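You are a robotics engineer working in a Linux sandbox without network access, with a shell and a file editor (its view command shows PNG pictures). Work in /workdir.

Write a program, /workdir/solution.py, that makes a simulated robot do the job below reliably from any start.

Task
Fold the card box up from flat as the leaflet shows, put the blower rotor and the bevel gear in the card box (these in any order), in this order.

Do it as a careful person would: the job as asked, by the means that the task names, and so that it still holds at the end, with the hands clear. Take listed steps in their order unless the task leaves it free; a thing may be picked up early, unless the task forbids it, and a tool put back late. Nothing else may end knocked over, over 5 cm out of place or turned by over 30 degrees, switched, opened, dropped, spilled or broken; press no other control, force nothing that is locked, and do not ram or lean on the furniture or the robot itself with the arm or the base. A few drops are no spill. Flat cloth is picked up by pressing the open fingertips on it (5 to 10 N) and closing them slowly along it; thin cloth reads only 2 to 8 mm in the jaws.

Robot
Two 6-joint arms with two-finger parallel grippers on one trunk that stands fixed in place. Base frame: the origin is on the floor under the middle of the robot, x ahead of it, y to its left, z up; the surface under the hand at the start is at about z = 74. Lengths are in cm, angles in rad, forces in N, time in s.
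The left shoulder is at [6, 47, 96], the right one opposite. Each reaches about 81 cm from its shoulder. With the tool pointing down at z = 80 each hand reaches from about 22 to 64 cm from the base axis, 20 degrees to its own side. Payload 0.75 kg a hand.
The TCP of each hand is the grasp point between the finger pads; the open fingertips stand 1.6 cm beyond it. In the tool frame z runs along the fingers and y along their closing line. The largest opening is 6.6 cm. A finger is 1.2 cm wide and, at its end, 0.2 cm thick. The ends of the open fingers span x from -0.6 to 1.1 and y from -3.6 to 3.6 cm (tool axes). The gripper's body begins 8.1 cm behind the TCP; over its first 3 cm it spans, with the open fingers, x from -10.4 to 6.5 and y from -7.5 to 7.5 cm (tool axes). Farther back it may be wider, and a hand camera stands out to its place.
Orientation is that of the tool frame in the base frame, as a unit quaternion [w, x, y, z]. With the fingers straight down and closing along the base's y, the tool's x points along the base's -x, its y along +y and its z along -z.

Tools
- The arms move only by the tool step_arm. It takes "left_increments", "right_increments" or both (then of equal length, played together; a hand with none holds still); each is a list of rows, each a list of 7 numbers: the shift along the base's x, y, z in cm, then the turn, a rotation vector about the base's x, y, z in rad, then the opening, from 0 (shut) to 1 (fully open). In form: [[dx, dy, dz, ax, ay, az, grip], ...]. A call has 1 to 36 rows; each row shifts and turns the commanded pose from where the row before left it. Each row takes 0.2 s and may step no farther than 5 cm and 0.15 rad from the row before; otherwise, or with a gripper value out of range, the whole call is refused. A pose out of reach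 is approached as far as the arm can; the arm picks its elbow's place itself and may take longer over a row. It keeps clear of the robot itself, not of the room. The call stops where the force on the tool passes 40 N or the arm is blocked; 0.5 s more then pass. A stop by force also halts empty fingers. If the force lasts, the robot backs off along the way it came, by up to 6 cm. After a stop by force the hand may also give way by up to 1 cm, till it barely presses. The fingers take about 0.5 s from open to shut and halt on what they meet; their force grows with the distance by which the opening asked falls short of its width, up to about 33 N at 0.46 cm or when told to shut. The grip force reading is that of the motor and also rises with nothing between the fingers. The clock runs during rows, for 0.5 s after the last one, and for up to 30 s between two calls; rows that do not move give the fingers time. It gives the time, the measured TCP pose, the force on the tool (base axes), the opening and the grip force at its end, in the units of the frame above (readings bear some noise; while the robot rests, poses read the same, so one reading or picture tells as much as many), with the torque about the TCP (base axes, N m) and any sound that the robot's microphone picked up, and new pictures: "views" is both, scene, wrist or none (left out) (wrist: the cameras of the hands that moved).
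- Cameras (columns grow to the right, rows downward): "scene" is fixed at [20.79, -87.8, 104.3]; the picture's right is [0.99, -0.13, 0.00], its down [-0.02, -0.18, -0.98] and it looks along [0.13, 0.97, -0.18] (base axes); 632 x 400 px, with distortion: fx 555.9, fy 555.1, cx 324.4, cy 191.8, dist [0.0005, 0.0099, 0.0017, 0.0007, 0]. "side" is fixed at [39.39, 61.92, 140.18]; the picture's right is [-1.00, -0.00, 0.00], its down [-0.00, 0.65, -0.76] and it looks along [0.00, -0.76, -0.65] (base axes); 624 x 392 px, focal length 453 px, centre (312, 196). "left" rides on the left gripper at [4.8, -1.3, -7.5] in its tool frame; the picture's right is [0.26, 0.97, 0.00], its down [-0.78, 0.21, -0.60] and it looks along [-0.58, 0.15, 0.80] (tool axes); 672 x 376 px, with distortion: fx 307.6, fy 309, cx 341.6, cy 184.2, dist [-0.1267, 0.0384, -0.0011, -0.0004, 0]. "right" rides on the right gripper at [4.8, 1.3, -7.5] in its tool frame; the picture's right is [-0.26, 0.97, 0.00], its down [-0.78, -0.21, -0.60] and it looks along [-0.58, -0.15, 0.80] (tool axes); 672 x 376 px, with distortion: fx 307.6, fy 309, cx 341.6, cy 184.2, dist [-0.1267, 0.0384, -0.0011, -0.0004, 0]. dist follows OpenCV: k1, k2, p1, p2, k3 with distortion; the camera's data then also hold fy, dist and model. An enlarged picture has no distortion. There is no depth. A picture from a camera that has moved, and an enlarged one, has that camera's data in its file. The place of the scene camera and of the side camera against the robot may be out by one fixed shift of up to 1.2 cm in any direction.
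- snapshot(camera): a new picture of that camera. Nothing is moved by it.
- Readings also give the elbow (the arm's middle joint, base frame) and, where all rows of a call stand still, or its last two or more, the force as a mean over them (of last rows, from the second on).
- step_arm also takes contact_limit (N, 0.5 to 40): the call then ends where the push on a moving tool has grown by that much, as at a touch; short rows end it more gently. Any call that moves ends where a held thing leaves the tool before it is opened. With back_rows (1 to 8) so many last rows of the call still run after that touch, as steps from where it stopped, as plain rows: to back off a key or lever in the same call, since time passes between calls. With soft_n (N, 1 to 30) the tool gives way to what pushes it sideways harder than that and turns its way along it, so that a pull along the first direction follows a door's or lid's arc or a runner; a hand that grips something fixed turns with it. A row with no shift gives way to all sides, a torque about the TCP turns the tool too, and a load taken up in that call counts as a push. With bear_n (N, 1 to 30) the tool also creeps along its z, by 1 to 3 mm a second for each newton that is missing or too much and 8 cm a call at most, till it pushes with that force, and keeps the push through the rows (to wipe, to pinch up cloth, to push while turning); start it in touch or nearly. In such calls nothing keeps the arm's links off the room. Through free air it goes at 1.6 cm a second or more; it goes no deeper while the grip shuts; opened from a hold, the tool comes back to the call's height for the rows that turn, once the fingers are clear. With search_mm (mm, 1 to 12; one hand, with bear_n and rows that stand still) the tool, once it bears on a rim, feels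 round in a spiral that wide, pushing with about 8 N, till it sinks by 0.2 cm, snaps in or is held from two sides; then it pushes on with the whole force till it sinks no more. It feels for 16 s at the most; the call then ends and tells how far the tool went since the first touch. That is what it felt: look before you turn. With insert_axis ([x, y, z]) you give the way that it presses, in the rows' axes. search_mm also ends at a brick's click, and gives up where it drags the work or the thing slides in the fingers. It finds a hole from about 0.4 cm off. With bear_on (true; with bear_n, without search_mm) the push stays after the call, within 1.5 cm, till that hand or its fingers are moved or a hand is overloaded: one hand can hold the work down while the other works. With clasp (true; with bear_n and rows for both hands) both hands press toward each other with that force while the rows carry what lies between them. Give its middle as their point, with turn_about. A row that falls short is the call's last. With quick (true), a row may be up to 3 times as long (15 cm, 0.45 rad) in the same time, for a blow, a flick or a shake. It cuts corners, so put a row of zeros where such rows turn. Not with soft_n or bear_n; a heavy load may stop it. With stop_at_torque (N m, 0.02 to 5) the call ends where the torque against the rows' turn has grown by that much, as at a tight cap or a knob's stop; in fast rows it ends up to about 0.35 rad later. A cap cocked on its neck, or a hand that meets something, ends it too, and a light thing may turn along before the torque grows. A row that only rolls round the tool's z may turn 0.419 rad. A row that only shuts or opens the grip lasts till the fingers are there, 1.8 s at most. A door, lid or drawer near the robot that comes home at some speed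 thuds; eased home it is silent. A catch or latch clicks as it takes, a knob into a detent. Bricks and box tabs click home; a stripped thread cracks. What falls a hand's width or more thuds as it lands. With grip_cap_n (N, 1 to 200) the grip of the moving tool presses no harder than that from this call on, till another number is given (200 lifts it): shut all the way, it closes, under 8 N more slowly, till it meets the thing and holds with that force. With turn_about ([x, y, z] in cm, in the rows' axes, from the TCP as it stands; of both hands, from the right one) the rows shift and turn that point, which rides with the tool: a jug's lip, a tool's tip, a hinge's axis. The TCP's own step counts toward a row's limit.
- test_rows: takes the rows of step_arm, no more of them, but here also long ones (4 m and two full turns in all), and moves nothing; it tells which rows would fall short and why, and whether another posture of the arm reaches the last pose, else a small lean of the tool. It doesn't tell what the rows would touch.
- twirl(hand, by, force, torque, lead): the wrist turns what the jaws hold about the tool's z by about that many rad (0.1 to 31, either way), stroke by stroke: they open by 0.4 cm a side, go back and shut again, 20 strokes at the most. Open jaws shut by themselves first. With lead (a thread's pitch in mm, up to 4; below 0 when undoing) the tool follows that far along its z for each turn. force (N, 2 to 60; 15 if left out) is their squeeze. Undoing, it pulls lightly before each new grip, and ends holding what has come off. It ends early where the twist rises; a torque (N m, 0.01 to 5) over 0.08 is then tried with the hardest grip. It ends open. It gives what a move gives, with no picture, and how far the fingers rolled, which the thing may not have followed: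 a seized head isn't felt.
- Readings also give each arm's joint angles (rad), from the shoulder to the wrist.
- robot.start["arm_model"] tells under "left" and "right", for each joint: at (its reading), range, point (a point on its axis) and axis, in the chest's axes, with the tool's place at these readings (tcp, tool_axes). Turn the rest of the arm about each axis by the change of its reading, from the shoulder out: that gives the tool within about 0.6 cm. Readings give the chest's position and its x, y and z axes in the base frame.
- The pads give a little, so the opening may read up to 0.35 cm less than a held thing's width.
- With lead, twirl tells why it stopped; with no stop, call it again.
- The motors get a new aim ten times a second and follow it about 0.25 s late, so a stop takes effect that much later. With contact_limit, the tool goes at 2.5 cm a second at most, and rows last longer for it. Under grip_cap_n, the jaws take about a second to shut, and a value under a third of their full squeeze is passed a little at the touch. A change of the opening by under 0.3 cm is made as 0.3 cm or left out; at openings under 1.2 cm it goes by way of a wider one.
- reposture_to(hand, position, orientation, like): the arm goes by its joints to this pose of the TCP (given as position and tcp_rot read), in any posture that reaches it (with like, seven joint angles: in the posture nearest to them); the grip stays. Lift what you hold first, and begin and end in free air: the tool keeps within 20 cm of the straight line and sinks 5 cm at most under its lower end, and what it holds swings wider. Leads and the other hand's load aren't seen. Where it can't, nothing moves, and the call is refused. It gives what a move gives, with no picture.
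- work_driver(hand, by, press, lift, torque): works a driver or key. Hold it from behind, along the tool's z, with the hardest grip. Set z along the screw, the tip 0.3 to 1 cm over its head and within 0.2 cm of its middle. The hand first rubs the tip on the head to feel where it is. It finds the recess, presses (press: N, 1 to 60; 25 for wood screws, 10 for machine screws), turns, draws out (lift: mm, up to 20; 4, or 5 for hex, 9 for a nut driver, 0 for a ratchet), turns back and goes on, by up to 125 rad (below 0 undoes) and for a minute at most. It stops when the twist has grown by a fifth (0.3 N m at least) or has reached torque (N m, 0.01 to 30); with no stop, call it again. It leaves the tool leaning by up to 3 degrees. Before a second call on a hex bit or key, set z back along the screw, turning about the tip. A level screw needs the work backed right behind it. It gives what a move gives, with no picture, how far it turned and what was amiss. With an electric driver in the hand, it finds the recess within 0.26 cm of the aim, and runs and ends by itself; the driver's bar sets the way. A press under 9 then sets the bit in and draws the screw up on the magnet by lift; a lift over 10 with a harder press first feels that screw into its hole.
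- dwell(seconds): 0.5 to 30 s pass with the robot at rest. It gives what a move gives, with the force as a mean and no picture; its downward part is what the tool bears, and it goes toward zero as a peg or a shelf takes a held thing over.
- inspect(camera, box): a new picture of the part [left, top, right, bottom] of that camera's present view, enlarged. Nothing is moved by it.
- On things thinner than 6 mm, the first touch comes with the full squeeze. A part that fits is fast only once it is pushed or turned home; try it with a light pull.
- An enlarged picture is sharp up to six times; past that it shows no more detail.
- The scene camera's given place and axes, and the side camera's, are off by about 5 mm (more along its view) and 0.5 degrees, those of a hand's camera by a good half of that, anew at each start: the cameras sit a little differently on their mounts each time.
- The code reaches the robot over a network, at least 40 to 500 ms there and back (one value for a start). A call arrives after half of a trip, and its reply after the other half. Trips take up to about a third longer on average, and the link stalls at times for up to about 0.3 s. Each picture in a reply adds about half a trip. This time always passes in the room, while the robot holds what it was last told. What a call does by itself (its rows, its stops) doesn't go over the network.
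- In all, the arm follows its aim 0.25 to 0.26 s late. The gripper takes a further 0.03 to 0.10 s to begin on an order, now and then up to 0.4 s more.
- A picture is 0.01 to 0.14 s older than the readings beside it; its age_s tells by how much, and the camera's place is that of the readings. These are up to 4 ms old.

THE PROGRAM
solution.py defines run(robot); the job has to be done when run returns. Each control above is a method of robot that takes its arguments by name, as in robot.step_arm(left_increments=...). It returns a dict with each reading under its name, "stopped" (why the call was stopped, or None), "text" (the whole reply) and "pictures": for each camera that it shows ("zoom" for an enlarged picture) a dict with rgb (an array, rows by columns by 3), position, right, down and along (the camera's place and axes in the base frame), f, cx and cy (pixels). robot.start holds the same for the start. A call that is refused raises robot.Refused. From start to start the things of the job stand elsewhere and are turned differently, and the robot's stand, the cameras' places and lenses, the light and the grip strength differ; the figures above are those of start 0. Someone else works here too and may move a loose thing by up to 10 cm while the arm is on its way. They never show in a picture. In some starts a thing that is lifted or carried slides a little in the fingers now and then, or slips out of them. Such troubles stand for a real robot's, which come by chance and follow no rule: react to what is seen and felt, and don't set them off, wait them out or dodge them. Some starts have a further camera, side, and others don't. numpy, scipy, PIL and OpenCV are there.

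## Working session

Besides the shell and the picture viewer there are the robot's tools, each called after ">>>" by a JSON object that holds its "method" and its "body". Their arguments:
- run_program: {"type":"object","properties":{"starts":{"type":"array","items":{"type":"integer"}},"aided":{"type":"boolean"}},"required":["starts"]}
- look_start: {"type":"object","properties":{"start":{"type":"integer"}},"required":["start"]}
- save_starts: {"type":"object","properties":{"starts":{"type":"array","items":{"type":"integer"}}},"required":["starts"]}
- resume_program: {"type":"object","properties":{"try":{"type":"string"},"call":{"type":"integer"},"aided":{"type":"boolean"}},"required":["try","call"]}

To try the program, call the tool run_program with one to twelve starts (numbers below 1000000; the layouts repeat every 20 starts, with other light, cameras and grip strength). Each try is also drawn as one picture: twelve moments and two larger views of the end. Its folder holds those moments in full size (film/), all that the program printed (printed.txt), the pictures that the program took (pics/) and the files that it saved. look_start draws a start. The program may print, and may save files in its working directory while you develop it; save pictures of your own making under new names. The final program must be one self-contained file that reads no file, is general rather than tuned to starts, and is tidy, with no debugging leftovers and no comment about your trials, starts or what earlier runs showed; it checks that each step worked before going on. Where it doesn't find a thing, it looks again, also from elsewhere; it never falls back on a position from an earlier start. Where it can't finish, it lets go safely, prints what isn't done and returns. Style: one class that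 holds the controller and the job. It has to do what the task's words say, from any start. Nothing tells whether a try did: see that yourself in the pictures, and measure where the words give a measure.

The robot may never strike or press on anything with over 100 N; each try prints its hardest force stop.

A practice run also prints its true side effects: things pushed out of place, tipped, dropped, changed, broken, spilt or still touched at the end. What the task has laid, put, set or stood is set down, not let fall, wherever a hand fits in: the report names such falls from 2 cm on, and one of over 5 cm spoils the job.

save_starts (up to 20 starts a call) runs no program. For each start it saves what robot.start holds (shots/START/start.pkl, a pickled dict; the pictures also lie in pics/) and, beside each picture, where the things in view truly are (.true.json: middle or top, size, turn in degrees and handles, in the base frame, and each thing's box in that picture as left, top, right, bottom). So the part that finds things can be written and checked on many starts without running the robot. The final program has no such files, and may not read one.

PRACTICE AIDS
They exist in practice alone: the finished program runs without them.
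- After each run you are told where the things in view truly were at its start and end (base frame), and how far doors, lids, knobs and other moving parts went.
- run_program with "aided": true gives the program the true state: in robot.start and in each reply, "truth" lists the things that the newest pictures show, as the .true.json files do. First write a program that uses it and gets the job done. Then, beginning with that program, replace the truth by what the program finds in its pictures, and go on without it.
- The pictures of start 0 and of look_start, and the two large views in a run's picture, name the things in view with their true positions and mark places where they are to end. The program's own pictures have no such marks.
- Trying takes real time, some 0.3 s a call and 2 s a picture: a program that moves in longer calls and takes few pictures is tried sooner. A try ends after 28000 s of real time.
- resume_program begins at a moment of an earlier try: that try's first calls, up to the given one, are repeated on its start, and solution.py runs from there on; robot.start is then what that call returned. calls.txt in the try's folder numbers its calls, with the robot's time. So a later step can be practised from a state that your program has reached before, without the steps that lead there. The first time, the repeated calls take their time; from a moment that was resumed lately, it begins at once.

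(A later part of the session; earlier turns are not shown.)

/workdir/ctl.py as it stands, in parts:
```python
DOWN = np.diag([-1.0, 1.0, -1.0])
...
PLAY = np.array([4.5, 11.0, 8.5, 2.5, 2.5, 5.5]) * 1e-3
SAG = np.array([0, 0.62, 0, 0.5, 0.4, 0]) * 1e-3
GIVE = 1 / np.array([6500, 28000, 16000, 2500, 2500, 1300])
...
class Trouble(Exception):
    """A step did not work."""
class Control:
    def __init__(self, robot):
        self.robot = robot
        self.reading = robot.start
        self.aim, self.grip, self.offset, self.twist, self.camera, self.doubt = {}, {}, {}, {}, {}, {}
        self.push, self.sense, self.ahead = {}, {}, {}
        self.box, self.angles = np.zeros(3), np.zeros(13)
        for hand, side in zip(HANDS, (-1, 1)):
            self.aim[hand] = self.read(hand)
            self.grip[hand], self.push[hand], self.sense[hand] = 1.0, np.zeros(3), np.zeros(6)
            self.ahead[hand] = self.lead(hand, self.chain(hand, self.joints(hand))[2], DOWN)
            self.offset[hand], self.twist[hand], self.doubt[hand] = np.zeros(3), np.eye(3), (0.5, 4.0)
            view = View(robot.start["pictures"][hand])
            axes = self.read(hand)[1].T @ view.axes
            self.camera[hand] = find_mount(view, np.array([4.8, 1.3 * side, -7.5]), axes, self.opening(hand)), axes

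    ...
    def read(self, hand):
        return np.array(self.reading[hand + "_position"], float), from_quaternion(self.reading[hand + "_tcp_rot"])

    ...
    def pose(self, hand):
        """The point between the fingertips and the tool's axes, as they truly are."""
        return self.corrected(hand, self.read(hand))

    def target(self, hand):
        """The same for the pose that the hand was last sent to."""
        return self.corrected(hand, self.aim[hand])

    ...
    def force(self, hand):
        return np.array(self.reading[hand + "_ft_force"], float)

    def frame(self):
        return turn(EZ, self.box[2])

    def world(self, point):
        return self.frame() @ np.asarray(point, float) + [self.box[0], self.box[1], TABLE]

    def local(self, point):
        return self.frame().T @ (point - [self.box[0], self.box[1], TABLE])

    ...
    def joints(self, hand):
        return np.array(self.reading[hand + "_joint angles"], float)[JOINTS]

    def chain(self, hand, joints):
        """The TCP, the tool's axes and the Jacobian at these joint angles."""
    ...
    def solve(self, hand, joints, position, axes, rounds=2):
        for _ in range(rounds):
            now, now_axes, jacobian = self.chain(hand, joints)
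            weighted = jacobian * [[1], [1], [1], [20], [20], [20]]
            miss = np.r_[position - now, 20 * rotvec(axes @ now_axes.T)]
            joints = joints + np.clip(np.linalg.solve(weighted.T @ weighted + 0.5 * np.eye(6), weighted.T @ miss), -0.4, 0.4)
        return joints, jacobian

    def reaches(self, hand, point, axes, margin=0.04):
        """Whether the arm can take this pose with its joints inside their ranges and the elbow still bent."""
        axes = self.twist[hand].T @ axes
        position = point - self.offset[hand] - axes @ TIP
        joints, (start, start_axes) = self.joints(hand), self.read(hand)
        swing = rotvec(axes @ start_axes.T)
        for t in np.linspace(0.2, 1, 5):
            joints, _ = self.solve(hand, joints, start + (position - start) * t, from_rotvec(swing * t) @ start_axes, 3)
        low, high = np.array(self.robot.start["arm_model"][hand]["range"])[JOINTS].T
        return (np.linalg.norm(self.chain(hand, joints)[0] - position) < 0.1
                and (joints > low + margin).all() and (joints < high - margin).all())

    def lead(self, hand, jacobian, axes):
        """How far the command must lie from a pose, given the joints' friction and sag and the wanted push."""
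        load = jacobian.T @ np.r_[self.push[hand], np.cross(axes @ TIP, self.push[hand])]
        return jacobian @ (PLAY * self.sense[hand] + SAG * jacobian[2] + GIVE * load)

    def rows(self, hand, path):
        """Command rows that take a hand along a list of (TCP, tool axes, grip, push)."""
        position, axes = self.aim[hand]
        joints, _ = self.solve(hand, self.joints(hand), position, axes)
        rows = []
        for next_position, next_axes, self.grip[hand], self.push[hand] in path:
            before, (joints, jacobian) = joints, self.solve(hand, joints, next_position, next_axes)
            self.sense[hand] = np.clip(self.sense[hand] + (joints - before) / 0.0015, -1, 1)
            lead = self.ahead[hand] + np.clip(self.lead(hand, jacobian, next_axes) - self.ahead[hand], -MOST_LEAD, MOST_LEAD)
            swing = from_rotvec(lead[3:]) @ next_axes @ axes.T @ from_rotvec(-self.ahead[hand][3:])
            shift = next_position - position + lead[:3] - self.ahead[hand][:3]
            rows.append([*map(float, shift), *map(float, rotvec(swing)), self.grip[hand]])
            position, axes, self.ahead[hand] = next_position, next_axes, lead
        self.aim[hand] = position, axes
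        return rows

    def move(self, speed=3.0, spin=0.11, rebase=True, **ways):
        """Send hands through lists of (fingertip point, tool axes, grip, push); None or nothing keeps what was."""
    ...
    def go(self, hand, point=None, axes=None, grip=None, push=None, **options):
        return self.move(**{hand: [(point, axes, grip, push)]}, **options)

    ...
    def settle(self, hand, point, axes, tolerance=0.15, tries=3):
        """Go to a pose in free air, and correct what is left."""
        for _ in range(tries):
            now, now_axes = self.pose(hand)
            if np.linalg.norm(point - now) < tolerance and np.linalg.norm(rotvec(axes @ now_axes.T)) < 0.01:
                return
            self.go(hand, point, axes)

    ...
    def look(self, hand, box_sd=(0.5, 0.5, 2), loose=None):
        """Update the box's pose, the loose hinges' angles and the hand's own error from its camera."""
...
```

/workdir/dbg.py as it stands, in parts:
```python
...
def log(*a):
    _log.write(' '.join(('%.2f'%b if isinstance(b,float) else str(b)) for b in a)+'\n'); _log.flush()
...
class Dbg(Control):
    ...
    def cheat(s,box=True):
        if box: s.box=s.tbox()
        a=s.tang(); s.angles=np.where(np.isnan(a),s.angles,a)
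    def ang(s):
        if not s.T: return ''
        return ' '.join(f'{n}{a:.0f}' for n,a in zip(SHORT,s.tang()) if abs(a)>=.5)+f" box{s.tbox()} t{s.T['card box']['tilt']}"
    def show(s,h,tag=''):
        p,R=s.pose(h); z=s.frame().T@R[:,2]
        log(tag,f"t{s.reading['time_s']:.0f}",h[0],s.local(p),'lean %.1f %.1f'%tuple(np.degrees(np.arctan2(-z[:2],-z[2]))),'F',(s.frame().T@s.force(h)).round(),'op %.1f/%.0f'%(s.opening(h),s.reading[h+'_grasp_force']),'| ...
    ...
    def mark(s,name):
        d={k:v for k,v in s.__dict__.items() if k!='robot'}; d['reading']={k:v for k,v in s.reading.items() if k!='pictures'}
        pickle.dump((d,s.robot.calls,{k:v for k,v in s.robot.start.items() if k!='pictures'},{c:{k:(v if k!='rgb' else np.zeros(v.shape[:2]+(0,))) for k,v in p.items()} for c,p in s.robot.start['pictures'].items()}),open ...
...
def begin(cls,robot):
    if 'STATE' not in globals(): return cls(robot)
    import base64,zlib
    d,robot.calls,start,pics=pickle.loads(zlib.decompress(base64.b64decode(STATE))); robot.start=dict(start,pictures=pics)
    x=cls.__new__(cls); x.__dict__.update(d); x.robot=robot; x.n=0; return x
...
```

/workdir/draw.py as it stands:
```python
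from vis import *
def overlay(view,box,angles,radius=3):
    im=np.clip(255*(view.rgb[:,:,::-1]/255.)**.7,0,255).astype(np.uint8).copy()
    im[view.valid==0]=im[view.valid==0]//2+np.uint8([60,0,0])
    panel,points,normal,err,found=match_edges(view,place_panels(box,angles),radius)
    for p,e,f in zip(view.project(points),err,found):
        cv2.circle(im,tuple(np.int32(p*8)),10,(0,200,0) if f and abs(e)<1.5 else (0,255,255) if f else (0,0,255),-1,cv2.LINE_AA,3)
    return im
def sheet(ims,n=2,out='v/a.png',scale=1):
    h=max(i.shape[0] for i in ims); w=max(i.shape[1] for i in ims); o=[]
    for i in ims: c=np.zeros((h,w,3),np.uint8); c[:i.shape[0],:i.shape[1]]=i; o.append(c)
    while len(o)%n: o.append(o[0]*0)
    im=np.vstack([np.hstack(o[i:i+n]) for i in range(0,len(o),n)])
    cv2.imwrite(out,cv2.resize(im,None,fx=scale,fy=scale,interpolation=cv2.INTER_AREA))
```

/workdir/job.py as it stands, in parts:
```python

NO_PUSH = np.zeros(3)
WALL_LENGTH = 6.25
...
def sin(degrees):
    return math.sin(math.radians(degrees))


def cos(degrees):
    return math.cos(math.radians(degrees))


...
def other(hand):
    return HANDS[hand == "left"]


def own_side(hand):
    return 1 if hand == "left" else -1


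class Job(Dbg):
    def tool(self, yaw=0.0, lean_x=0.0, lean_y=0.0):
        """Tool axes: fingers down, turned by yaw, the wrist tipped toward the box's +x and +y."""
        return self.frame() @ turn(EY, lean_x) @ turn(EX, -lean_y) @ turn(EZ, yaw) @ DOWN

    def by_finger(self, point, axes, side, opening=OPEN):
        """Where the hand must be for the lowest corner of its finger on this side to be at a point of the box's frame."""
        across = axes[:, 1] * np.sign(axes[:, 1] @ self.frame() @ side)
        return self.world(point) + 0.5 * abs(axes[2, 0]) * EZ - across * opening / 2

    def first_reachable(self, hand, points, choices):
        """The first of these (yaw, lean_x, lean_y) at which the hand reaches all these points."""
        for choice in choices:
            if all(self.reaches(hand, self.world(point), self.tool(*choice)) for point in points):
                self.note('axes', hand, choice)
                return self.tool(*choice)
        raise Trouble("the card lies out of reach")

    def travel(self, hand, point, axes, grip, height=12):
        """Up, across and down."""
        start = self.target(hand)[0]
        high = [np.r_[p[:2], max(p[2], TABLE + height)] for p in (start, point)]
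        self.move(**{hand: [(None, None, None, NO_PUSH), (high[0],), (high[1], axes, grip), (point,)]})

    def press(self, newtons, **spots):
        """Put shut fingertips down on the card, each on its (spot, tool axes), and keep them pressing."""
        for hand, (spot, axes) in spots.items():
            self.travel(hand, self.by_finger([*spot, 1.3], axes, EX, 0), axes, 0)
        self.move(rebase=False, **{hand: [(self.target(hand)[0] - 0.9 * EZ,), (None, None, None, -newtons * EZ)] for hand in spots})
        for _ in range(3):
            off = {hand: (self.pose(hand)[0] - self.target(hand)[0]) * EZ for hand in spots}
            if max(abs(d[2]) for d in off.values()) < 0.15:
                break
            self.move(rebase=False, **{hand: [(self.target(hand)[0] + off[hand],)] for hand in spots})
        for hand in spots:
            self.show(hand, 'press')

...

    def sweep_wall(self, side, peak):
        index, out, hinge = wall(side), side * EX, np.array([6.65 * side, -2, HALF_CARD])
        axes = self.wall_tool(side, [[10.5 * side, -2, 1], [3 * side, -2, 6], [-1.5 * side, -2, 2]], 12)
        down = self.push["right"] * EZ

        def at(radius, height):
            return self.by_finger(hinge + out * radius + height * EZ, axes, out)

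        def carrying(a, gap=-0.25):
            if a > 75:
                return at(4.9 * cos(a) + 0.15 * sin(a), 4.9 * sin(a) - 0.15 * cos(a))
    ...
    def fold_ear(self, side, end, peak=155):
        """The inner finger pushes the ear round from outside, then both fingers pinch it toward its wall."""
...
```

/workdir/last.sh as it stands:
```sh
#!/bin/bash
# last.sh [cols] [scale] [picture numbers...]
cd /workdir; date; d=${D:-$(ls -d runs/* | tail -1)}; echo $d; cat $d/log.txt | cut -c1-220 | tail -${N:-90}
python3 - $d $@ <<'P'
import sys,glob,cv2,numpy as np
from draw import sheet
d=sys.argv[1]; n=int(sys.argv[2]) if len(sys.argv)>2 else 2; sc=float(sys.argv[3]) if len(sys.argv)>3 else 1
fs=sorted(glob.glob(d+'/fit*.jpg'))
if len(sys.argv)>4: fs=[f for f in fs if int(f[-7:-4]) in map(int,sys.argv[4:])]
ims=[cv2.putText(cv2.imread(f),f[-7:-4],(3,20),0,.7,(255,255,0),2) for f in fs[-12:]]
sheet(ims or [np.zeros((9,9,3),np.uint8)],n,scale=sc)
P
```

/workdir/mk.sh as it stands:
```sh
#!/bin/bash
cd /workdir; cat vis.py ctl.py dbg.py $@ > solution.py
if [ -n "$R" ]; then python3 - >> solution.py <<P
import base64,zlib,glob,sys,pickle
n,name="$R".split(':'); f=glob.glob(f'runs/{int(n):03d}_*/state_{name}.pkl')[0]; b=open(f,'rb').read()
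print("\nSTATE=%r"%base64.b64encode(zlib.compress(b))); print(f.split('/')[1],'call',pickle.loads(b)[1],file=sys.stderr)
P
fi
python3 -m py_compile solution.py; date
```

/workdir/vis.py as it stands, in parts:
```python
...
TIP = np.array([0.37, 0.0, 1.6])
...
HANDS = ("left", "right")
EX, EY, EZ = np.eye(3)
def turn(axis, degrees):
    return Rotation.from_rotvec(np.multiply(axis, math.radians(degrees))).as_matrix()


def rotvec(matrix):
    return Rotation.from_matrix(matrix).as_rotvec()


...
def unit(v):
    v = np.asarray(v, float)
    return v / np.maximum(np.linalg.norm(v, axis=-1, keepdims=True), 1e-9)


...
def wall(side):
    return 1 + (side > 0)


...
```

```bash
cd /workdir && python3 - <<'P'
s=open('job.py').read()
a=s.index("    def press(self"); b=s.index("    def sweep_wall")
s=s[:a]+'''    def press(self, newtons, grip=0.0, **spots):
        """Put fingertips down on the card, each hand on its (spot, tool axes), and keep them pressing."""
        for hand, (spot, axes) in spots.items():
            self.travel(hand, self.by_finger([*spot, 5], axes, EX, 0), axes, 1)
            self.look(hand, (0.3, 0.3, 1))
            self.go(hand, self.by_finger([*spot, 1.3], axes, EX, 0), axes, grip)
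        self.move(rebase=False, **{hand: [(self.target(hand)[0] - 0.9 * EZ, spots[hand][1]), (None, None, None, -newtons * EZ)] for hand in spots})
        for _ in range(3):
            off = {hand: (self.pose(hand)[0] - self.target(hand)[0]) * EZ for hand in spots}
            if max(abs(d[2]) for d in off.values()) < 0.15:
                break
            self.move(rebase=False, **{hand: [(self.target(hand)[0] + off[hand],)] for hand in spots})
        for hand in spots:
            self.show(hand, 'press')

    def holding(self, hand, spot, least=28):
        s = own_side(hand)
        choices = [(90 * s, 0, lean * s, 2 * (lean - least) * s) for lean in range(least, 38, 3)]
        return spot, self.first_reachable(hand, [[*spot, -3], [spot[0] - 3, spot[1], -3], [*spot, 9]], choices)

    def hold(self, hand, spot, grip=0.0):
        self.press(17, grip, **{hand: self.holding(hand, spot)})

    def slide(self, hands, goal):
        """Drag the card to a new pose under the fingertips that press on it."""
        downs = {hand: self.push[hand] * EZ for hand in hands}
        for _ in range(4):
            spots = {hand: self.local(self.pose(hand)[0]) for hand in hands}
            start, ways = self.box.copy(), {hand: [] for hand in hands}
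            if np.linalg.norm((goal - start) * [1, 1, 0.25]) < 0.8:
                break
            for t in np.linspace(0, 1, 5):
                self.box = start + (goal - start) * t
                for hand in hands:
                    ways[hand].append(self.world(spots[hand]) * [1, 1, 0] + self.target(hand)[0] * EZ)
            self.move(speed=1.2, rebase=False, **{
                hand: [(b, None, None, downs[hand] - 0.33 * downs[hand][2] * unit(b - a)) for a, b in zip(way, way[1:])]
                + [(), (None, None, None, downs[hand])] for hand, way in ways.items()})
            now = [self.pose(hand)[0] for hand in hands]
            line, was = now[0] - now[1], spots[hands[0]] - spots[hands[1]]
            self.box[2] = math.degrees(math.atan2(was[0] * line[1] - was[1] * line[0], was[:2] @ line[:2]))
            self.box[:2] += np.mean([p - self.world(spots[hand]) for p, hand in zip(now, hands)], 0)[:2]
            self.move(rebase=False, **{hand: [(p * [1, 1, 0] + self.target(hand)[0] * EZ,)] for p, hand in zip(now, hands)})
            self.look(hands[0], (1, 1, 4))
            self.show(hands[1], 'slid')

    def scoop(self, hand, hinge, out, length, axes, top, loose, newtons, lift):
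        """Catch a flat panel's edge with one finger's tip and turn it up, so that it springs back to a gap over the table."""
        def at(radius, height):
            return self.by_finger([*hinge, height] + out * radius, axes, out)

        self.travel(hand, at(length + 0.5, 3.5), axes, 1, 5)
        self.look(hand, (0.7, 0.7, 2), loose)
        inward, holder = -self.frame() @ out, other(hand)
        down = self.push[holder] * EZ
        self.settle(hand, at(length + 0.45, 0.6), axes)
        self.move(rebase=False, **{hand: [(at(length + 0.45, 0), axes), (None, None, None, -7 * EZ)]})
        floor = (self.pose(hand)[0] - at(0, 0))[2]
        pushes = [n * inward - d * EZ for n, d in ((6, 7), (0.8 * newtons, 6), (newtons, 4), (newtons, 2), (newtons, 0))]
        way = [(at(length, floor), None, None, push) for push in pushes]
        for a in (2, 5, 9, 14, *range(20, top + 1, 6)):
            radial, tangent = inward * cos(a) - EZ * sin(a), inward * sin(a) + EZ * cos(a)
            way.append((at(length * cos(a), floor + length * sin(a)), None, None,
                        newtons * min(1, 1.25 - a / 80) * radial + lift * min(a / 10, 1) * tangent))
        back = [(None, None, None, down - 0.5 * step[3] * [1, 1, 0]) for step in way]
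        if FINE:
            for w, h in zip(way, back):
                self.move(rebase=False, **{hand: [w], holder: [h]}); d = self.frame().T @ (self.pose(hand)[0] - w[0])
                log('   miss', d, (self.frame().T @ self.force(hand)).round(), self.local(self.pose(holder)[0]), self.force(holder).round(), self.ang())
        else:
            self.move(rebase=False, **{hand: way, holder: back})
        self.show(hand, 'up')
        self.move(rebase=False, **{hand: [(at(length + 1, length * sin(top)), None, None, NO_PUSH), (at(length + 1.5, 6),)],
                                   holder: [(None, None, None, down)]})
        self.aim[hand] = self.read(hand)

    def wall_tool(self, side, points, lean_x, lean_y):
        return self.first_reachable("left", points, [(yaw, lean_x * side, lean) for lean in (lean_y, lean_y + 10) for yaw in (90, 80, 70, 60)])

    def open_wall(self, side):
        index, out = wall(side), side * EX
        for _ in range(5):
            axes = self.wall_tool(side, [[10.2 * side, -9.3, 1], [6 * side, -9.3, 4], [11 * side, -9.3, 7]], 9, 8)
            self.scoop("left", (6.65 * side, -9.3), out, WALL_LENGTH, axes, 50, {index: 2}, 11, 3)
            self.angles[index] = 12
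            self.look("left", (0.7, 0.7, 3), {index: 12})
            self.show("left", 'scooped')
            if self.angles[index] > 9:
                return
        raise Trouble("a long wall would not come up")

'''+s[b:]
s=s.replace("[-1.5 * side, -2, 2]], 12)","[-1.5 * side, -2, 2]], 14, 12)")
s=s.replace("lean_y=0.0):\n","lean_y=0.0, swing=0.0):\n").replace("return self.frame() @ turn(EY, lean_x)","return self.frame() @ turn(EZ, swing) @ turn(EY, lean_x)")
s=s.replace("NO_PUSH = np.zeros(3)","FINE = True\nNO_PUSH = np.zeros(3)")
open('job.py','w').write(s)
P
cat > e21.py <<'P'
def run_(robot):
    x=begin(Job,robot); x.cheat(); W=x.world
    x.press(10,left=x.holding('left',(0,8),10),right=x.holding('right',(0,-14)))
    x.slide(HANDS,np.array([38,19,0.]))
    x.travel('left',W([-6,0,12]),x.tool(80,0,10),1)
    x.hold('right',(0.5,-13.5),1); x.mark('a')
    x.open_wall(-1)
    x.press(10,left=x.holding('left',(0,8),10))
    x.slide(HANDS,np.array([32,19,0.]))
    x.travel('left',W([5,2,12]),x.tool(90,0,10),1)
    x.hold('right',(-.5,-13.5),1); x.mark('b')
    x.open_wall(1); x.mark('c')
P
./mk.sh job.py e21.py
```

```text
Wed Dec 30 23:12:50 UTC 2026
```

>>> {"method": "run_program", "body": {"starts": [10], "aided": true}}

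```text
start 10: the program ran to its end; ended at 128 s after 102 calls; force stops 0; side effects: om box right side is still touched; picture: runs/044_start10/film.png
truly, at the start (base frame, cm): card box middle [35.0, 14.2, 74.1], turned -90.0 degrees; blower rotor middle [31.6, -16.5, 75.7], turned -112.0 degrees; card box inside top [35.4, 14.2, 74.3], turned -90.0 degrees; bevel gear middle [39.0, -19.6, 75.6], turned -112.0 degrees; card box left back ear middle [44.8, 27.6, 74.1], turned to 0.0 degrees (shut 90.0, open 0.0); card box left outer wall middle [35.1, 28.2, 74.1], turned to 0.0 degrees (shut 90.0, open 0.0); card box left wall top middle [35.1, 31.7, 74.1], turned to 0.0 degrees (shut 90.0, open 0.0); card box back wall middle [44.9, 14.2, 74.1], turned to 0.0 degrees (shut 90.0, open 0.0); card box left inner wall middle [35.1, 35.1, 74.1], turned to 0.0 degrees (shut 90.0, open 0.0); card box right inner wall middle [35.0, -6.7, 74.1], turned to 0.0 degrees (shut 90.0, open 0.0); order tray middle [35.3, -18.0, 74.6], turned -112.0 degrees; card box right wall top middle [35.0, -3.3, 74.1], turned to 0.0 degrees (shut 90.0, open 0.0); card box right outer wall middle [35.0, 0.2, 74.1], turned to 0.0 degrees (shut 90.0, open 0.0); card box left front ear middle [25.4, 27.7, 74.1], turned to 0.0 degrees (shut 90.0, open 0.0); card box right front ear middle [25.3, 0.7, 74.1], turned to 0.0 degrees (shut 90.0, open 0.0); card box right back ear middle [44.7, 0.7, 74.1], turned to 0.0 degrees (shut 90.0, open 0.0)
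truly, at the end (base frame, cm): card box middle [30.1, 18.6, 74.2], turned -87.0 degrees; blower rotor middle [31.6, -16.5, 75.7], turned -112.0 degrees; card box inside top [30.5, 18.6, 74.3], turned -87.0 degrees; bevel gear middle [39.0, -19.6, 75.6], turned -112.0 degrees; card box right outer wall middle [30.8, 4.6, 74.1], turned to -0.0 degrees (shut 90.0, open 0.0); card box right wall top middle [31.0, 1.2, 74.1], turned to 0.3 degrees (shut 90.0, open 0.0); card box right inner wall middle [31.1, -2.3, 74.2], turned to -0.0 degrees (shut 90.0, open 0.0); card box right front ear middle [21.2, 4.7, 75.0], turned to 0.1 degrees (shut 90.0, open 0.0); card box right back ear middle [40.3, 5.6, 75.0], turned to 0.0 degrees (shut 90.0, open 0.0); card box back wall middle [39.8, 19.1, 75.1], turned to 16.8 degrees (shut 90.0, open 0.0); card box front wall middle [20.4, 18.1, 75.1], turned to 16.6 degrees (shut 90.0, open 0.0); order tray middle [35.3, -18.0, 74.6], turned -112.0 degrees; card box left back ear middle [38.9, 32.6, 75.0], turned to 0.0 degrees (shut 90.0, open 0.0); box leaflet middle [68.8, 3.9, 87.3], turned -97.0 degrees; card box left outer wall middle [29.4, 32.6, 74.2], turned to -0.0 degrees (shut 90.0, open 0.0); card box left front ear middle [19.9, 31.6, 75.0], turned to 0.0 degrees (shut 90.0, open 0.0)
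truly, parts that move: card box left back ear turns from 90 (shut) to 0 (open) degrees: 0 at the start, 0 to 0 on the way, 0 at the end; card box left outer wall turns from 90 (shut) to 0 (open) degrees: 0 at the start, 0 to 0 on the way, -0 at the end; card box left wall top turns from 90 (shut) to 0 (open) degrees: 0 at the start, 0 to 0 on the way, 0 at the end; card box back wall turns from 90 (shut) to 0 (open) degrees: 0 at the start, 0 to 42.8 on the way, 16.8 at the end; card box left inner wall turns from 90 (shut) to 0 (open) degrees: 0 at the start, 0 to 0 on the way, 0 at the end; card box right inner wall turns from 90 (shut) to 0 (open) degrees: 0 at the start, 0 to 0 on the way, -0 at the end; card box right wall top turns from 90 (shut) to 0 (open) degrees: 0 at the start, 0 to 0.3 on the way, 0.3 at the end; card box right outer wall turns from 90 (shut) to 0 (open) degrees: 0 at the start, 0 to 0.2 on the way, -0 at the end
```

```bash
cd /workdir && ./last.sh 3 0.7
```

```text
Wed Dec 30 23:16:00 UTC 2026
runs/044_start10
axes left (90, 0, 10, 0)
axes right (-90, 0, -28, 0)
 look1 l 0.99 88 box [34.98 14.27 -0.21] d [ 0.06 -0.19  0.06] w [-2.5 -0.7  4. ] 
 look2 r 1.00 81 box [35.01 14.29 -0.04] d [-0.08 -0.07 -0.09] w [-0.2  2.9 -1.6] 
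press t16 l [0.1  8.01 0.3 ] lean -0.1 10.1 F [-0.  0. 17.] op 0.0/25 |  box[35.  14.2  0. ] t0
press t16 r [  0.03 -14.08   0.4 ] lean 0.4 -27.5 F [-3. -7. 17.] op 0.0/26 |  box[35.  14.2  0. ] t0
 look3 l 0.94 15 box [38.04 18.36  0.4 ] d [ 0.07 -0.16  0.1 ] w [-2.4 -0.9  4. ] 
slid t20 r [  0.35 -13.74   0.44] lean -0.1 -27.4 F [-2. -3. 13.] op 0.0/26 |  box[38.2 18.3  1. ] t0
axes right (-90, 0, -28, 0)
 look4 r 0.98 79 box [38.09 18.48  0.81] d [-0.13 -0.19 -0.05] w [-0.1  2.9 -1.9] 
press t30 r [  0.16 -13.91   0.44] lean 0.5 -27.6 F [-3. -4. 21.] op 6.6/0 |  box[38.  18.2  1. ] t0
MARK a call 17
axes left (90, -9, 8)
 look5 l 0.99 71 box [38.22 18.49  1.65] d [ 0.05 -0.16  0.02] w [-2.6 -0.6  3.9] 
   miss [-0.46  0.09  0.01] [-7.  3. 12.] [ -0.14 -13.92   0.42] [-4. -9. 25.]  box[38.1 18.2  1. ] t0
   miss [-0.47  0.06 -0.01] [-13.   6.  14.] [ -0.15 -13.92   0.42] [ 4. -3. 24.]  box[38.1 18.2  1. ] t0
   miss [-0.06 -0.03  0.07] [-18.   7.  13.] [ -0.14 -13.91   0.42] [10.  4. 23.]  box[38.  18.2  1. ] t0
   miss [-0.04 -0.06  0.06] [-23.  13.  13.] [ -0.15 -13.91   0.42] [10.  4. 22.]  box[38.  18.2  1. ] t0
   miss [-0.03 -0.11  0.05] [-22.  14.  14.] [ -0.14 -13.92   0.43] [11.  2. 21.]  box[38.  18.2  1. ] t0
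   miss [-0.01 -0.11 -0.12] [-17.   6.  -2.] [ -0.12 -13.94   0.43] [10.  4. 24.]  box[38.1 18.2  1. ] t0
   miss [-0.02 -0.2  -0.43] [-17.   5.  -5.] [ -0.09 -13.96   0.42] [10.  3. 22.] F1 box[38.1 18.1  1. ] t0
   miss [-0.02 -0.14 -0.57] [-17.   5.  -5.] [ -0.08 -13.97   0.42] [10.  2. 22.] F4 box[38.1 18.1  1. ] t0
   miss [-0.1  -0.14 -0.67] [-16.   4.  -6.] [ -0.07 -13.98   0.42] [10.  3. 22.] F7 box[38.1 18.1  1. ] t0
   miss [-0.01  0.03 -0.68] [-17.   4.  -6.] [  0.04 -14.01   0.4 ] [12.  2. 20.] F13 box[38.4 18.1  0. ] t0
   miss [-0.1   0.09 -0.8 ] [-15.   3.  -5.] [  0.05 -14.03   0.4 ] [ 6. -1. 21.] F18 box[38.5 18.1  0. ] t0
   miss [-0.11  0.16 -0.68] [-15.   5.  -4.] [  0.08 -14.03   0.41] [11.  4. 21.] F24 box[38.6 18.1  0. ] t0
   miss [-0.13  0.15 -0.56] [-13.   4.  -2.] [  0.09 -14.04   0.39] [ 7. -0. 23.] F31 box[38.6 18.1  0. ] t0
   miss [-0.19  0.16 -0.51] [-12.   4.  -1.] [  0.09 -14.05   0.4 ] [ 4. -2. 23.] F37 box[38.6 18.1  0. ] t0
   miss [-0.26  0.15 -0.49] [-11.   5.  -1.] [  0.09 -14.02   0.43] [ 6.  1. 23.] F43 box[38.6 18.1  0. ] t0
up t53 l [-7.67 -9.2   4.72] lean -9.0 7.8 F [-11.   5.  -1.] op 6.6/1 | F43 box[38.6 18.1  0. ] t0
 look6 l 0.80 73 box [38.79 18.51  0.59] d [-0.06 -0.17 -0.03] w [-2.7 -0.4  4.2] F14
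scooped t54 l [-11.63  -9.56   6.45] lean -8.9 8.1 F [ 3. -5. -2.] op 6.6/0 | F17 box[38.6 18.1  0. ] t0
axes left (90, 0, 10, 0)
 look7 l 0.95 78 box [38.69 18.36  0.45] d [ 0.05 -0.02 -0.08] w [-2.3 -1.2  4.5] F14
press t62 l [-0.28  8.2   0.15] lean 0.2 9.8 F [-2.  1. 18.] op 0.0/24 | F17 box[38.6 18.1  0. ] t0
 look8 l 0.90 35 box [31.4  18.07 -4.55] d [ 0.03  0.02 -0.06] w [-2.4 -1.2  4.7] F14
slid t66 r [ -0.11 -14.44   0.47] lean 2.9 -27.3 F [ 7. 10. 12.] op 6.6/0 | F17 box[31.6 17.9 -5. ] t0
 look9 l 0.83 30 box [32.01 19.07 -2.47] d [ 0.    0.04 -0.03] w [-2.4 -1.4  4.7] F14
slid t70 r [ -0.13 -14.5    0.47] lean 2.2 -27.2 F [ 5.  9. 11.] op 6.6/0 | F17 box[32.1 18.9 -3. ] t0
axes right (-90, 0, -28, 0)
 look10 r 0.95 70 box [31.92 18.9  -2.95] d [-0.05 -0.02 -0.15] w [-0.5  2.5 -1.6] F14
press t80 r [ -0.62 -13.73   0.36] lean 1.2 -27.9 F [-3. -2. 20.] op 6.6/0 | F17 box[32.1 18.6 -3. ] t0
MARK b call 57
axes left (90, 9, 8)
 look11 l 0.83 100 box [32.01 18.84 -2.34] d [-0.01  0.05  0.16] w [-2.3 -0.2  4.6] F14
   miss [-0.06  0.04  0.05] [ 6. -1.  3.] [ -0.82 -13.67   0.35] [-2.  2. 21.] F17 box[32.1 18.6 -3. ] t0
   miss [-0.13  0.15  0.06] [ 8.  1. -1.] [ -0.88 -13.65   0.39] [-7. -3. 20.] F17 box[32.  18.6 -3. ] t0
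   miss [-0.25  0.31  0.11] [20. -5. -3.] [ -0.9  -13.59   0.42] [-11.  -4.  23.] F17 box[31.8 18.6 -3. ] t0
   miss [-0.43  0.48  0.34] [22. -4. -4.] [ -0.99 -13.51   0.4 ] [-11.  -4.  22.] F17 B2 box[31.5 18.7 -2. ] t0
   miss [-0.56  0.59  0.4 ] [19.  0. -3.] [ -1.05 -13.49   0.4 ] [-11.  -5.  22.] F17 B2 box[31.3 18.7 -1. ] t0
   miss [-3.26 -0.85  0.38] [ 6. -5. -1.] [ -0.97 -13.45   0.39] [-9. -4. 22.] F17 box[31.3 18.7 -1. ] t0
   miss [-4.56 -1.63  0.12] [ 5. -3. -3.] [ -0.95 -13.45   0.39] [-10.  -4.  22.] F17 box[31.4 18.7 -1. ] t0
   miss [-4.64 -1.6  -0.15] [ 7. -6. -4.] [ -0.93 -13.45   0.39] [-9. -4. 21.] F17 box[31.4 18.7 -1. ] t0
   miss [-4.7  -1.62 -0.23] [ 6. -7. -3.] [ -0.88 -13.46   0.4 ] [-8. -1. 20.] F17 box[31.5 18.7 -1. ] t0
   miss [-4.71 -1.56 -0.33] [ 7. -6. -3.] [ -0.84 -13.45   0.4 ] [-7.  1. 21.] F17 box[31.5 18.7 -1. ] t0
   miss [-4.56 -1.42 -0.4 ] [ 6. -6. -2.] [ -0.82 -13.44   0.37] [-7. -2. 20.] F17 box[31.5 18.7 -1. ] t0
   miss [-4.29 -1.34 -0.47] [ 6. -6. -3.] [ -0.82 -13.44   0.37] [-6. -1. 18.] F17 box[31.6 18.7 -1. ] t0
   miss [-3.88 -1.1  -0.51] [ 7. -5. -3.] [ -0.81 -13.46   0.37] [-6.  2. 19.] F17 box[31.6 18.7 -1. ] t0
   miss [-3.57 -0.97 -0.5 ] [ 6. -5. -3.] [ -0.8  -13.48   0.38] [-6.  1. 17.] F17 box[31.6 18.7 -1. ] t0
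   miss [-3.03 -0.77 -0.41] [ 7. -7. -3.] [ -0.8  -13.47   0.37] [-2.  4. 17.] F17 box[31.6 18.7 -1. ] t0
up t103 l [  4.38 -10.04   5.01] lean 12.9 6.6 F [ 7. -7. -3.] op 6.6/0 | F17 box[31.6 18.7 -1. ] t0
 look12 l 0.86 173 box [31.64 18.94 -0.43] d [0.06 0.03 0.31] w [-2.3 -0.5  4.3] F14 B2
scooped t104 l [11.33 -9.69  8.08] lean 8.5 8.7 F [-6.  5. -0.] op 6.6/0 | F17 box[31.6 18.7 -1. ] t0
axes left (90, 9, 8)
 look13 l 0.96 122 box [31.62 18.96 -0.66] d [0.06 0.03 0.2 ] w [-2.4 -0.4  4.3] F14 B2
   miss [ 0.1  -0.1   0.06] [1. 3. 4.] [ -0.85 -13.57   0.39] [ 1.  7. 17.] F17 box[31.6 18.7 -1. ] t0
   miss [-0.05 -0.09  0.06] [8. 0. 2.] [ -0.85 -13.57   0.39] [-5.  0. 21.] F17 box[31.6 18.7 -1. ] t0
   miss [-0.22  0.06  0.13] [11.  2. -1.] [ -0.88 -13.53   0.41] [-10.  -2.  21.] F17 box[31.4 18.7 -1. ] t0
   miss [-0.42  0.29  0.15] [19. -2. -3.] [ -0.99 -13.48   0.39] [-10.  -3.  24.] F17 box[31.  18.7  0. ] t0
   miss [-0.52  0.4   0.2 ] [21. -2. -4.] [ -1.02 -13.47   0.39] [-12.  -5.  24.] F17 box[30.8 18.7  1. ] t0
   miss [-0.55  0.41  0.16] [21. -3. -4.] [ -1.03 -13.47   0.39] [-12.  -5.  23.] F17 B2 box[30.8 18.7  1. ] t0
   miss [-0.56  0.49  0.12] [20. -0. -4.] [ -1.05 -13.48   0.4 ] [-12.  -5.  23.] F17 B4 box[30.7 18.7  1. ] t0
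   miss [-0.58  0.51  0.01] [18. -0. -3.] [ -1.07 -13.47   0.4 ] [-11.  -3.  22.] F17 B7 box[30.6 18.7  1. ] t0
   miss [-0.58  0.56 -0.04] [20. -3. -5.] [ -1.09 -13.47   0.4 ] [-12.  -4.  22.] F17 B12 box[30.5 18.7  2. ] t0
   miss [-0.63  0.73 -0.28] [19. -0. -3.] [ -1.17 -13.44   0.41] [-10.  -2.  22.] F17 B15 box[30.2 18.7  3. ] t0
   miss [-0.55  0.74 -0.35] [18. -2. -4.] [ -1.17 -13.43   0.4 ] [-9.  0. 23.] F17 B20 box[30.2 18.7  3. ] t0
   miss [-0.6   0.78 -0.21] [19. -3. -1.] [ -1.2  -13.44   0.41] [-8. -3. 19.] F17 B27 box[30.1 18.6  3. ] t0
   miss [-0.56  0.73 -0.15] [17. -2. -0.] [ -1.21 -13.43   0.4 ] [-7.  1. 19.] F17 B34 box[30.1 18.6  3. ] t0
   miss [-0.47  0.72 -0.2 ] [15. -2. -0.] [ -1.21 -13.44   0.39] [-8. -2. 21.] F17 B39 box[30.1 18.6  3. ] t0
   miss [-0.28  0.7  -0.29] [14. -2.  0.] [ -1.2  -13.44   0.39] [-6.  1. 20.] F17 B43 box[30.1 18.6  3. ] t0
up t126 l [ 7.13 -8.61  5.18] lean 11.6 7.3 F [14. -2.  0.] op 6.6/0 | F17 B43 box[30.1 18.6  3. ] t0
 look14 l 0.67 116 box [30.51 18.95  3.2 ] d [0.26 0.03 0.24] w [-2.1 -0.6  3.5] F14 B16
scooped t127 l [ 11.79 -10.37   7.69] lean 9.4 7.9 F [-7.  6. -0.] op 6.6/0 | F17 B17 box[30.1 18.6  3. ] t0
MARK c call 102
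```

```bash
cd /workdir && python3 - <<'P'
s=open('ctl.py').read()
a=s.index("    def lead(self"); b=s.index("    def rows(self")
s=s[:a]+'''    def lead(self, hand, joints):
        """How far the command must lie from a pose, given the joints' friction and sag and the wanted push."""
        position, axes, jacobian = self.chain(hand, joints)
        load = jacobian.T @ np.r_[self.push[hand], np.cross(axes @ TIP, self.push[hand])]
        ahead, ahead_axes, _ = self.chain(hand, joints + PLAY * self.sense[hand] + SAG * jacobian[2] + GIVE * load)
        return np.r_[ahead - position, rotvec(ahead_axes @ axes.T)]

'''+s[b:]
s=s.replace("self.lead(hand, self.chain(hand, self.joints(hand))[2], DOWN)","self.lead(hand, self.joints(hand))")
s=s.replace("before, (joints, jacobian) = joints, self.solve(hand, joints, next_position, next_axes)","before, joints = joints, self.solve(hand, joints, next_position, next_axes)")
s=s.replace("self.lead(hand, jacobian, next_axes)","self.lead(hand, joints)")
s=s.replace("        return joints, jacobian\n","        return joints\n").replace("joints, _ = self.solve","joints = self.solve")
open('ctl.py','w').write(s)
s=open('job.py').read()
s=s.replace("((6, 7), (0.8 * newtons, 6), (newtons, 4), (newtons, 2), (newtons, 0))","((newtons / 2, 9), (newtons, 9), (newtons, 7), (newtons, 5), (newtons, 3), (newtons, 1))")
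s=s.replace("down - 0.5 * step[3]","down - 0.6 * step[3]").replace("axes, 50, {index: 2}, 11, 3)","axes, 56, {index: 2}, 10, 3)")
open('job.py','w').write(s)
P
grep -n "solve" ctl.py; cat > e22.py <<'P'
def run_(robot):
    x=begin(Job,robot); W=x.world
    x.open_wall(1)
    globals()['FINE']=False
    x.hold('right',(-1.2,-9.2)); 
    x.sweep_wall(1,142); x.mark('d')
    x.press(10,left=x.holding('left',(0,8),10))
    x.slide(HANDS,np.array([36,19,0.]))
    x.travel('left',W([-6,0,12]),x.tool(80,0,10),1)
    x.hold('right',(1.2,-9.2))
    x.sweep_wall(-1,142); x.mark('e')
    x.press(10,left=x.holding('left',(0,8),10))
    x.slide(HANDS,np.array([32,17,0.]))
    x.travel('left',W([0,12,14]),x.tool(90,0,15),1)
    x.hold('right',(0,-3)); x.mark('f')
    x.fold_ear(1,1); x.fold_ear(-1,1); x.mark('g')
P
R=44:b ./mk.sh job.py e22.py
```

```text
84:    def solve(self, hand, joints, position, axes, rounds=2):
89:            joints = joints + np.clip(np.linalg.solve(weighted.T @ weighted + 0.5 * np.eye(6), weighted.T @ miss), -0.4, 0.4)
99:            joints = self.solve(hand, joints, start + (position - start) * t, from_rotvec(swing * t) @ start_axes, 3)
114:        joints = self.solve(hand, self.joints(hand), position, axes)
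117:            before, joints = joints, self.solve(hand, joints, next_position, next_axes)
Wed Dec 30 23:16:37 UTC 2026044_start10 call 57
```

>>> {"method": "resume_program", "body": {"try": "044_start10", "call": 57, "aided": true}}

```text
start 10: the program ran to its end; ended at 260 s after 140 calls; force stops 2, the hardest at 53 N; side effects: none; picture: runs/045_start10/film.png
truly, at the start (base frame, cm): card box middle [35.0, 14.2, 74.1], turned -90.0 degrees; blower rotor middle [31.6, -16.5, 75.7], turned -112.0 degrees; card box inside top [35.4, 14.2, 74.3], turned -90.0 degrees; bevel gear middle [39.0, -19.6, 75.6], turned -112.0 degrees; card box left back ear middle [44.8, 27.6, 74.1], turned to 0.0 degrees (shut 90.0, open 0.0); card box left outer wall middle [35.1, 28.2, 74.1], turned to 0.0 degrees (shut 90.0, open 0.0); card box left wall top middle [35.1, 31.7, 74.1], turned to 0.0 degrees (shut 90.0, open 0.0); card box back wall middle [44.9, 14.2, 74.1], turned to 0.0 degrees (shut 90.0, open 0.0); card box left inner wall middle [35.1, 35.1, 74.1], turned to 0.0 degrees (shut 90.0, open 0.0); card box right inner wall middle [35.0, -6.7, 74.1], turned to 0.0 degrees (shut 90.0, open 0.0); order tray middle [35.3, -18.0, 74.6], turned -112.0 degrees; card box right wall top middle [35.0, -3.3, 74.1], turned to 0.0 degrees (shut 90.0, open 0.0); card box right outer wall middle [35.0, 0.2, 74.1], turned to 0.0 degrees (shut 90.0, open 0.0); card box left front ear middle [25.4, 27.7, 74.1], turned to 0.0 degrees (shut 90.0, open 0.0); card box right front ear middle [25.3, 0.7, 74.1], turned to 0.0 degrees (shut 90.0, open 0.0); card box right back ear middle [44.7, 0.7, 74.1], turned to 0.0 degrees (shut 90.0, open 0.0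)
truly, at the end (base frame, cm): card box middle [29.7, 16.6, 74.1], turned -85.0 degrees; blower rotor middle [31.6, -16.5, 75.7], turned -112.0 degrees; card box inside top [30.1, 16.7, 74.3], turned -85.0 degrees; bevel gear middle [39.0, -19.6, 75.6], turned -112.0 degrees; card box left front ear middle [19.0, 29.2, 75.0], turned to -0.0 degrees (shut 90.0, open 0.0); card box left outer wall middle [28.5, 30.6, 74.2], turned to 0.0 degrees (shut 90.0, open 0.0); card box back wall middle [37.7, 17.3, 77.0], turned to 65.1 degrees (shut 90.0, open 0.0); card box left wall top middle [28.2, 34.0, 74.2], turned to 0.3 degrees (shut 90.0, open 0.0); card box left back ear middle [34.0, 27.6, 78.2], turned to 89.5 degrees (shut 90.0, open 0.0); card box right back ear middle [38.8, 3.9, 76.9], turned to 0.2 degrees (shut 90.0, open 0.0); card box right outer wall middle [31.0, 2.7, 74.2], turned to 0.1 degrees (shut 90.0, open 0.0); card box left inner wall middle [27.9, 37.5, 74.2], turned to -0.0 degrees (shut 90.0, open 0.0); card box front wall middle [20.1, 15.8, 75.0], turned to 16.5 degrees (shut 90.0, open 0.0); card box right wall top middle [31.3, -0.8, 74.2], turned to 0.3 degrees (shut 90.0, open 0.0); card box right front ear middle [21.4, 2.3, 75.0], turned to 0.1 degrees (shut 90.0, open 0.0); card box right inner wall middle [31.6, -4.2, 74.2], turned to -0.0 degrees (shut 90.0, open 0.0)
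truly, parts that move: card box left back ear turns from 90 (shut) to 0 (open) degrees: 0 at the start, 0 to 169.3 on the way, 89.5 at the end; card box left outer wall turns from 90 (shut) to 0 (open) degrees: 0 at the start, -0.1 to 0.1 on the way, 0 at the end; card box left wall top turns from 90 (shut) to 0 (open) degrees: 0 at the start, 0 to 0.3 on the way, 0.3 at the end; card box back wall turns from 90 (shut) to 0 (open) degrees: 0 at the start, 0 to 129.4 on the way, 65.1 at the end; card box left inner wall turns from 90 (shut) to 0 (open) degrees: 0 at the start, 0 to 0 on the way, -0 at the end; card box right inner wall turns from 90 (shut) to 0 (open) degrees: 0 at the start, 0 to 0 on the way, -0 at the end; card box right wall top turns from 90 (shut) to 0 (open) degrees: 0 at the start, 0 to 0.3 on the way, 0.3 at the end; card box right outer wall turns from 90 (shut) to 0 (open) degrees: 0 at the start, 0 to 0.2 on the way, 0.1 at the end
```

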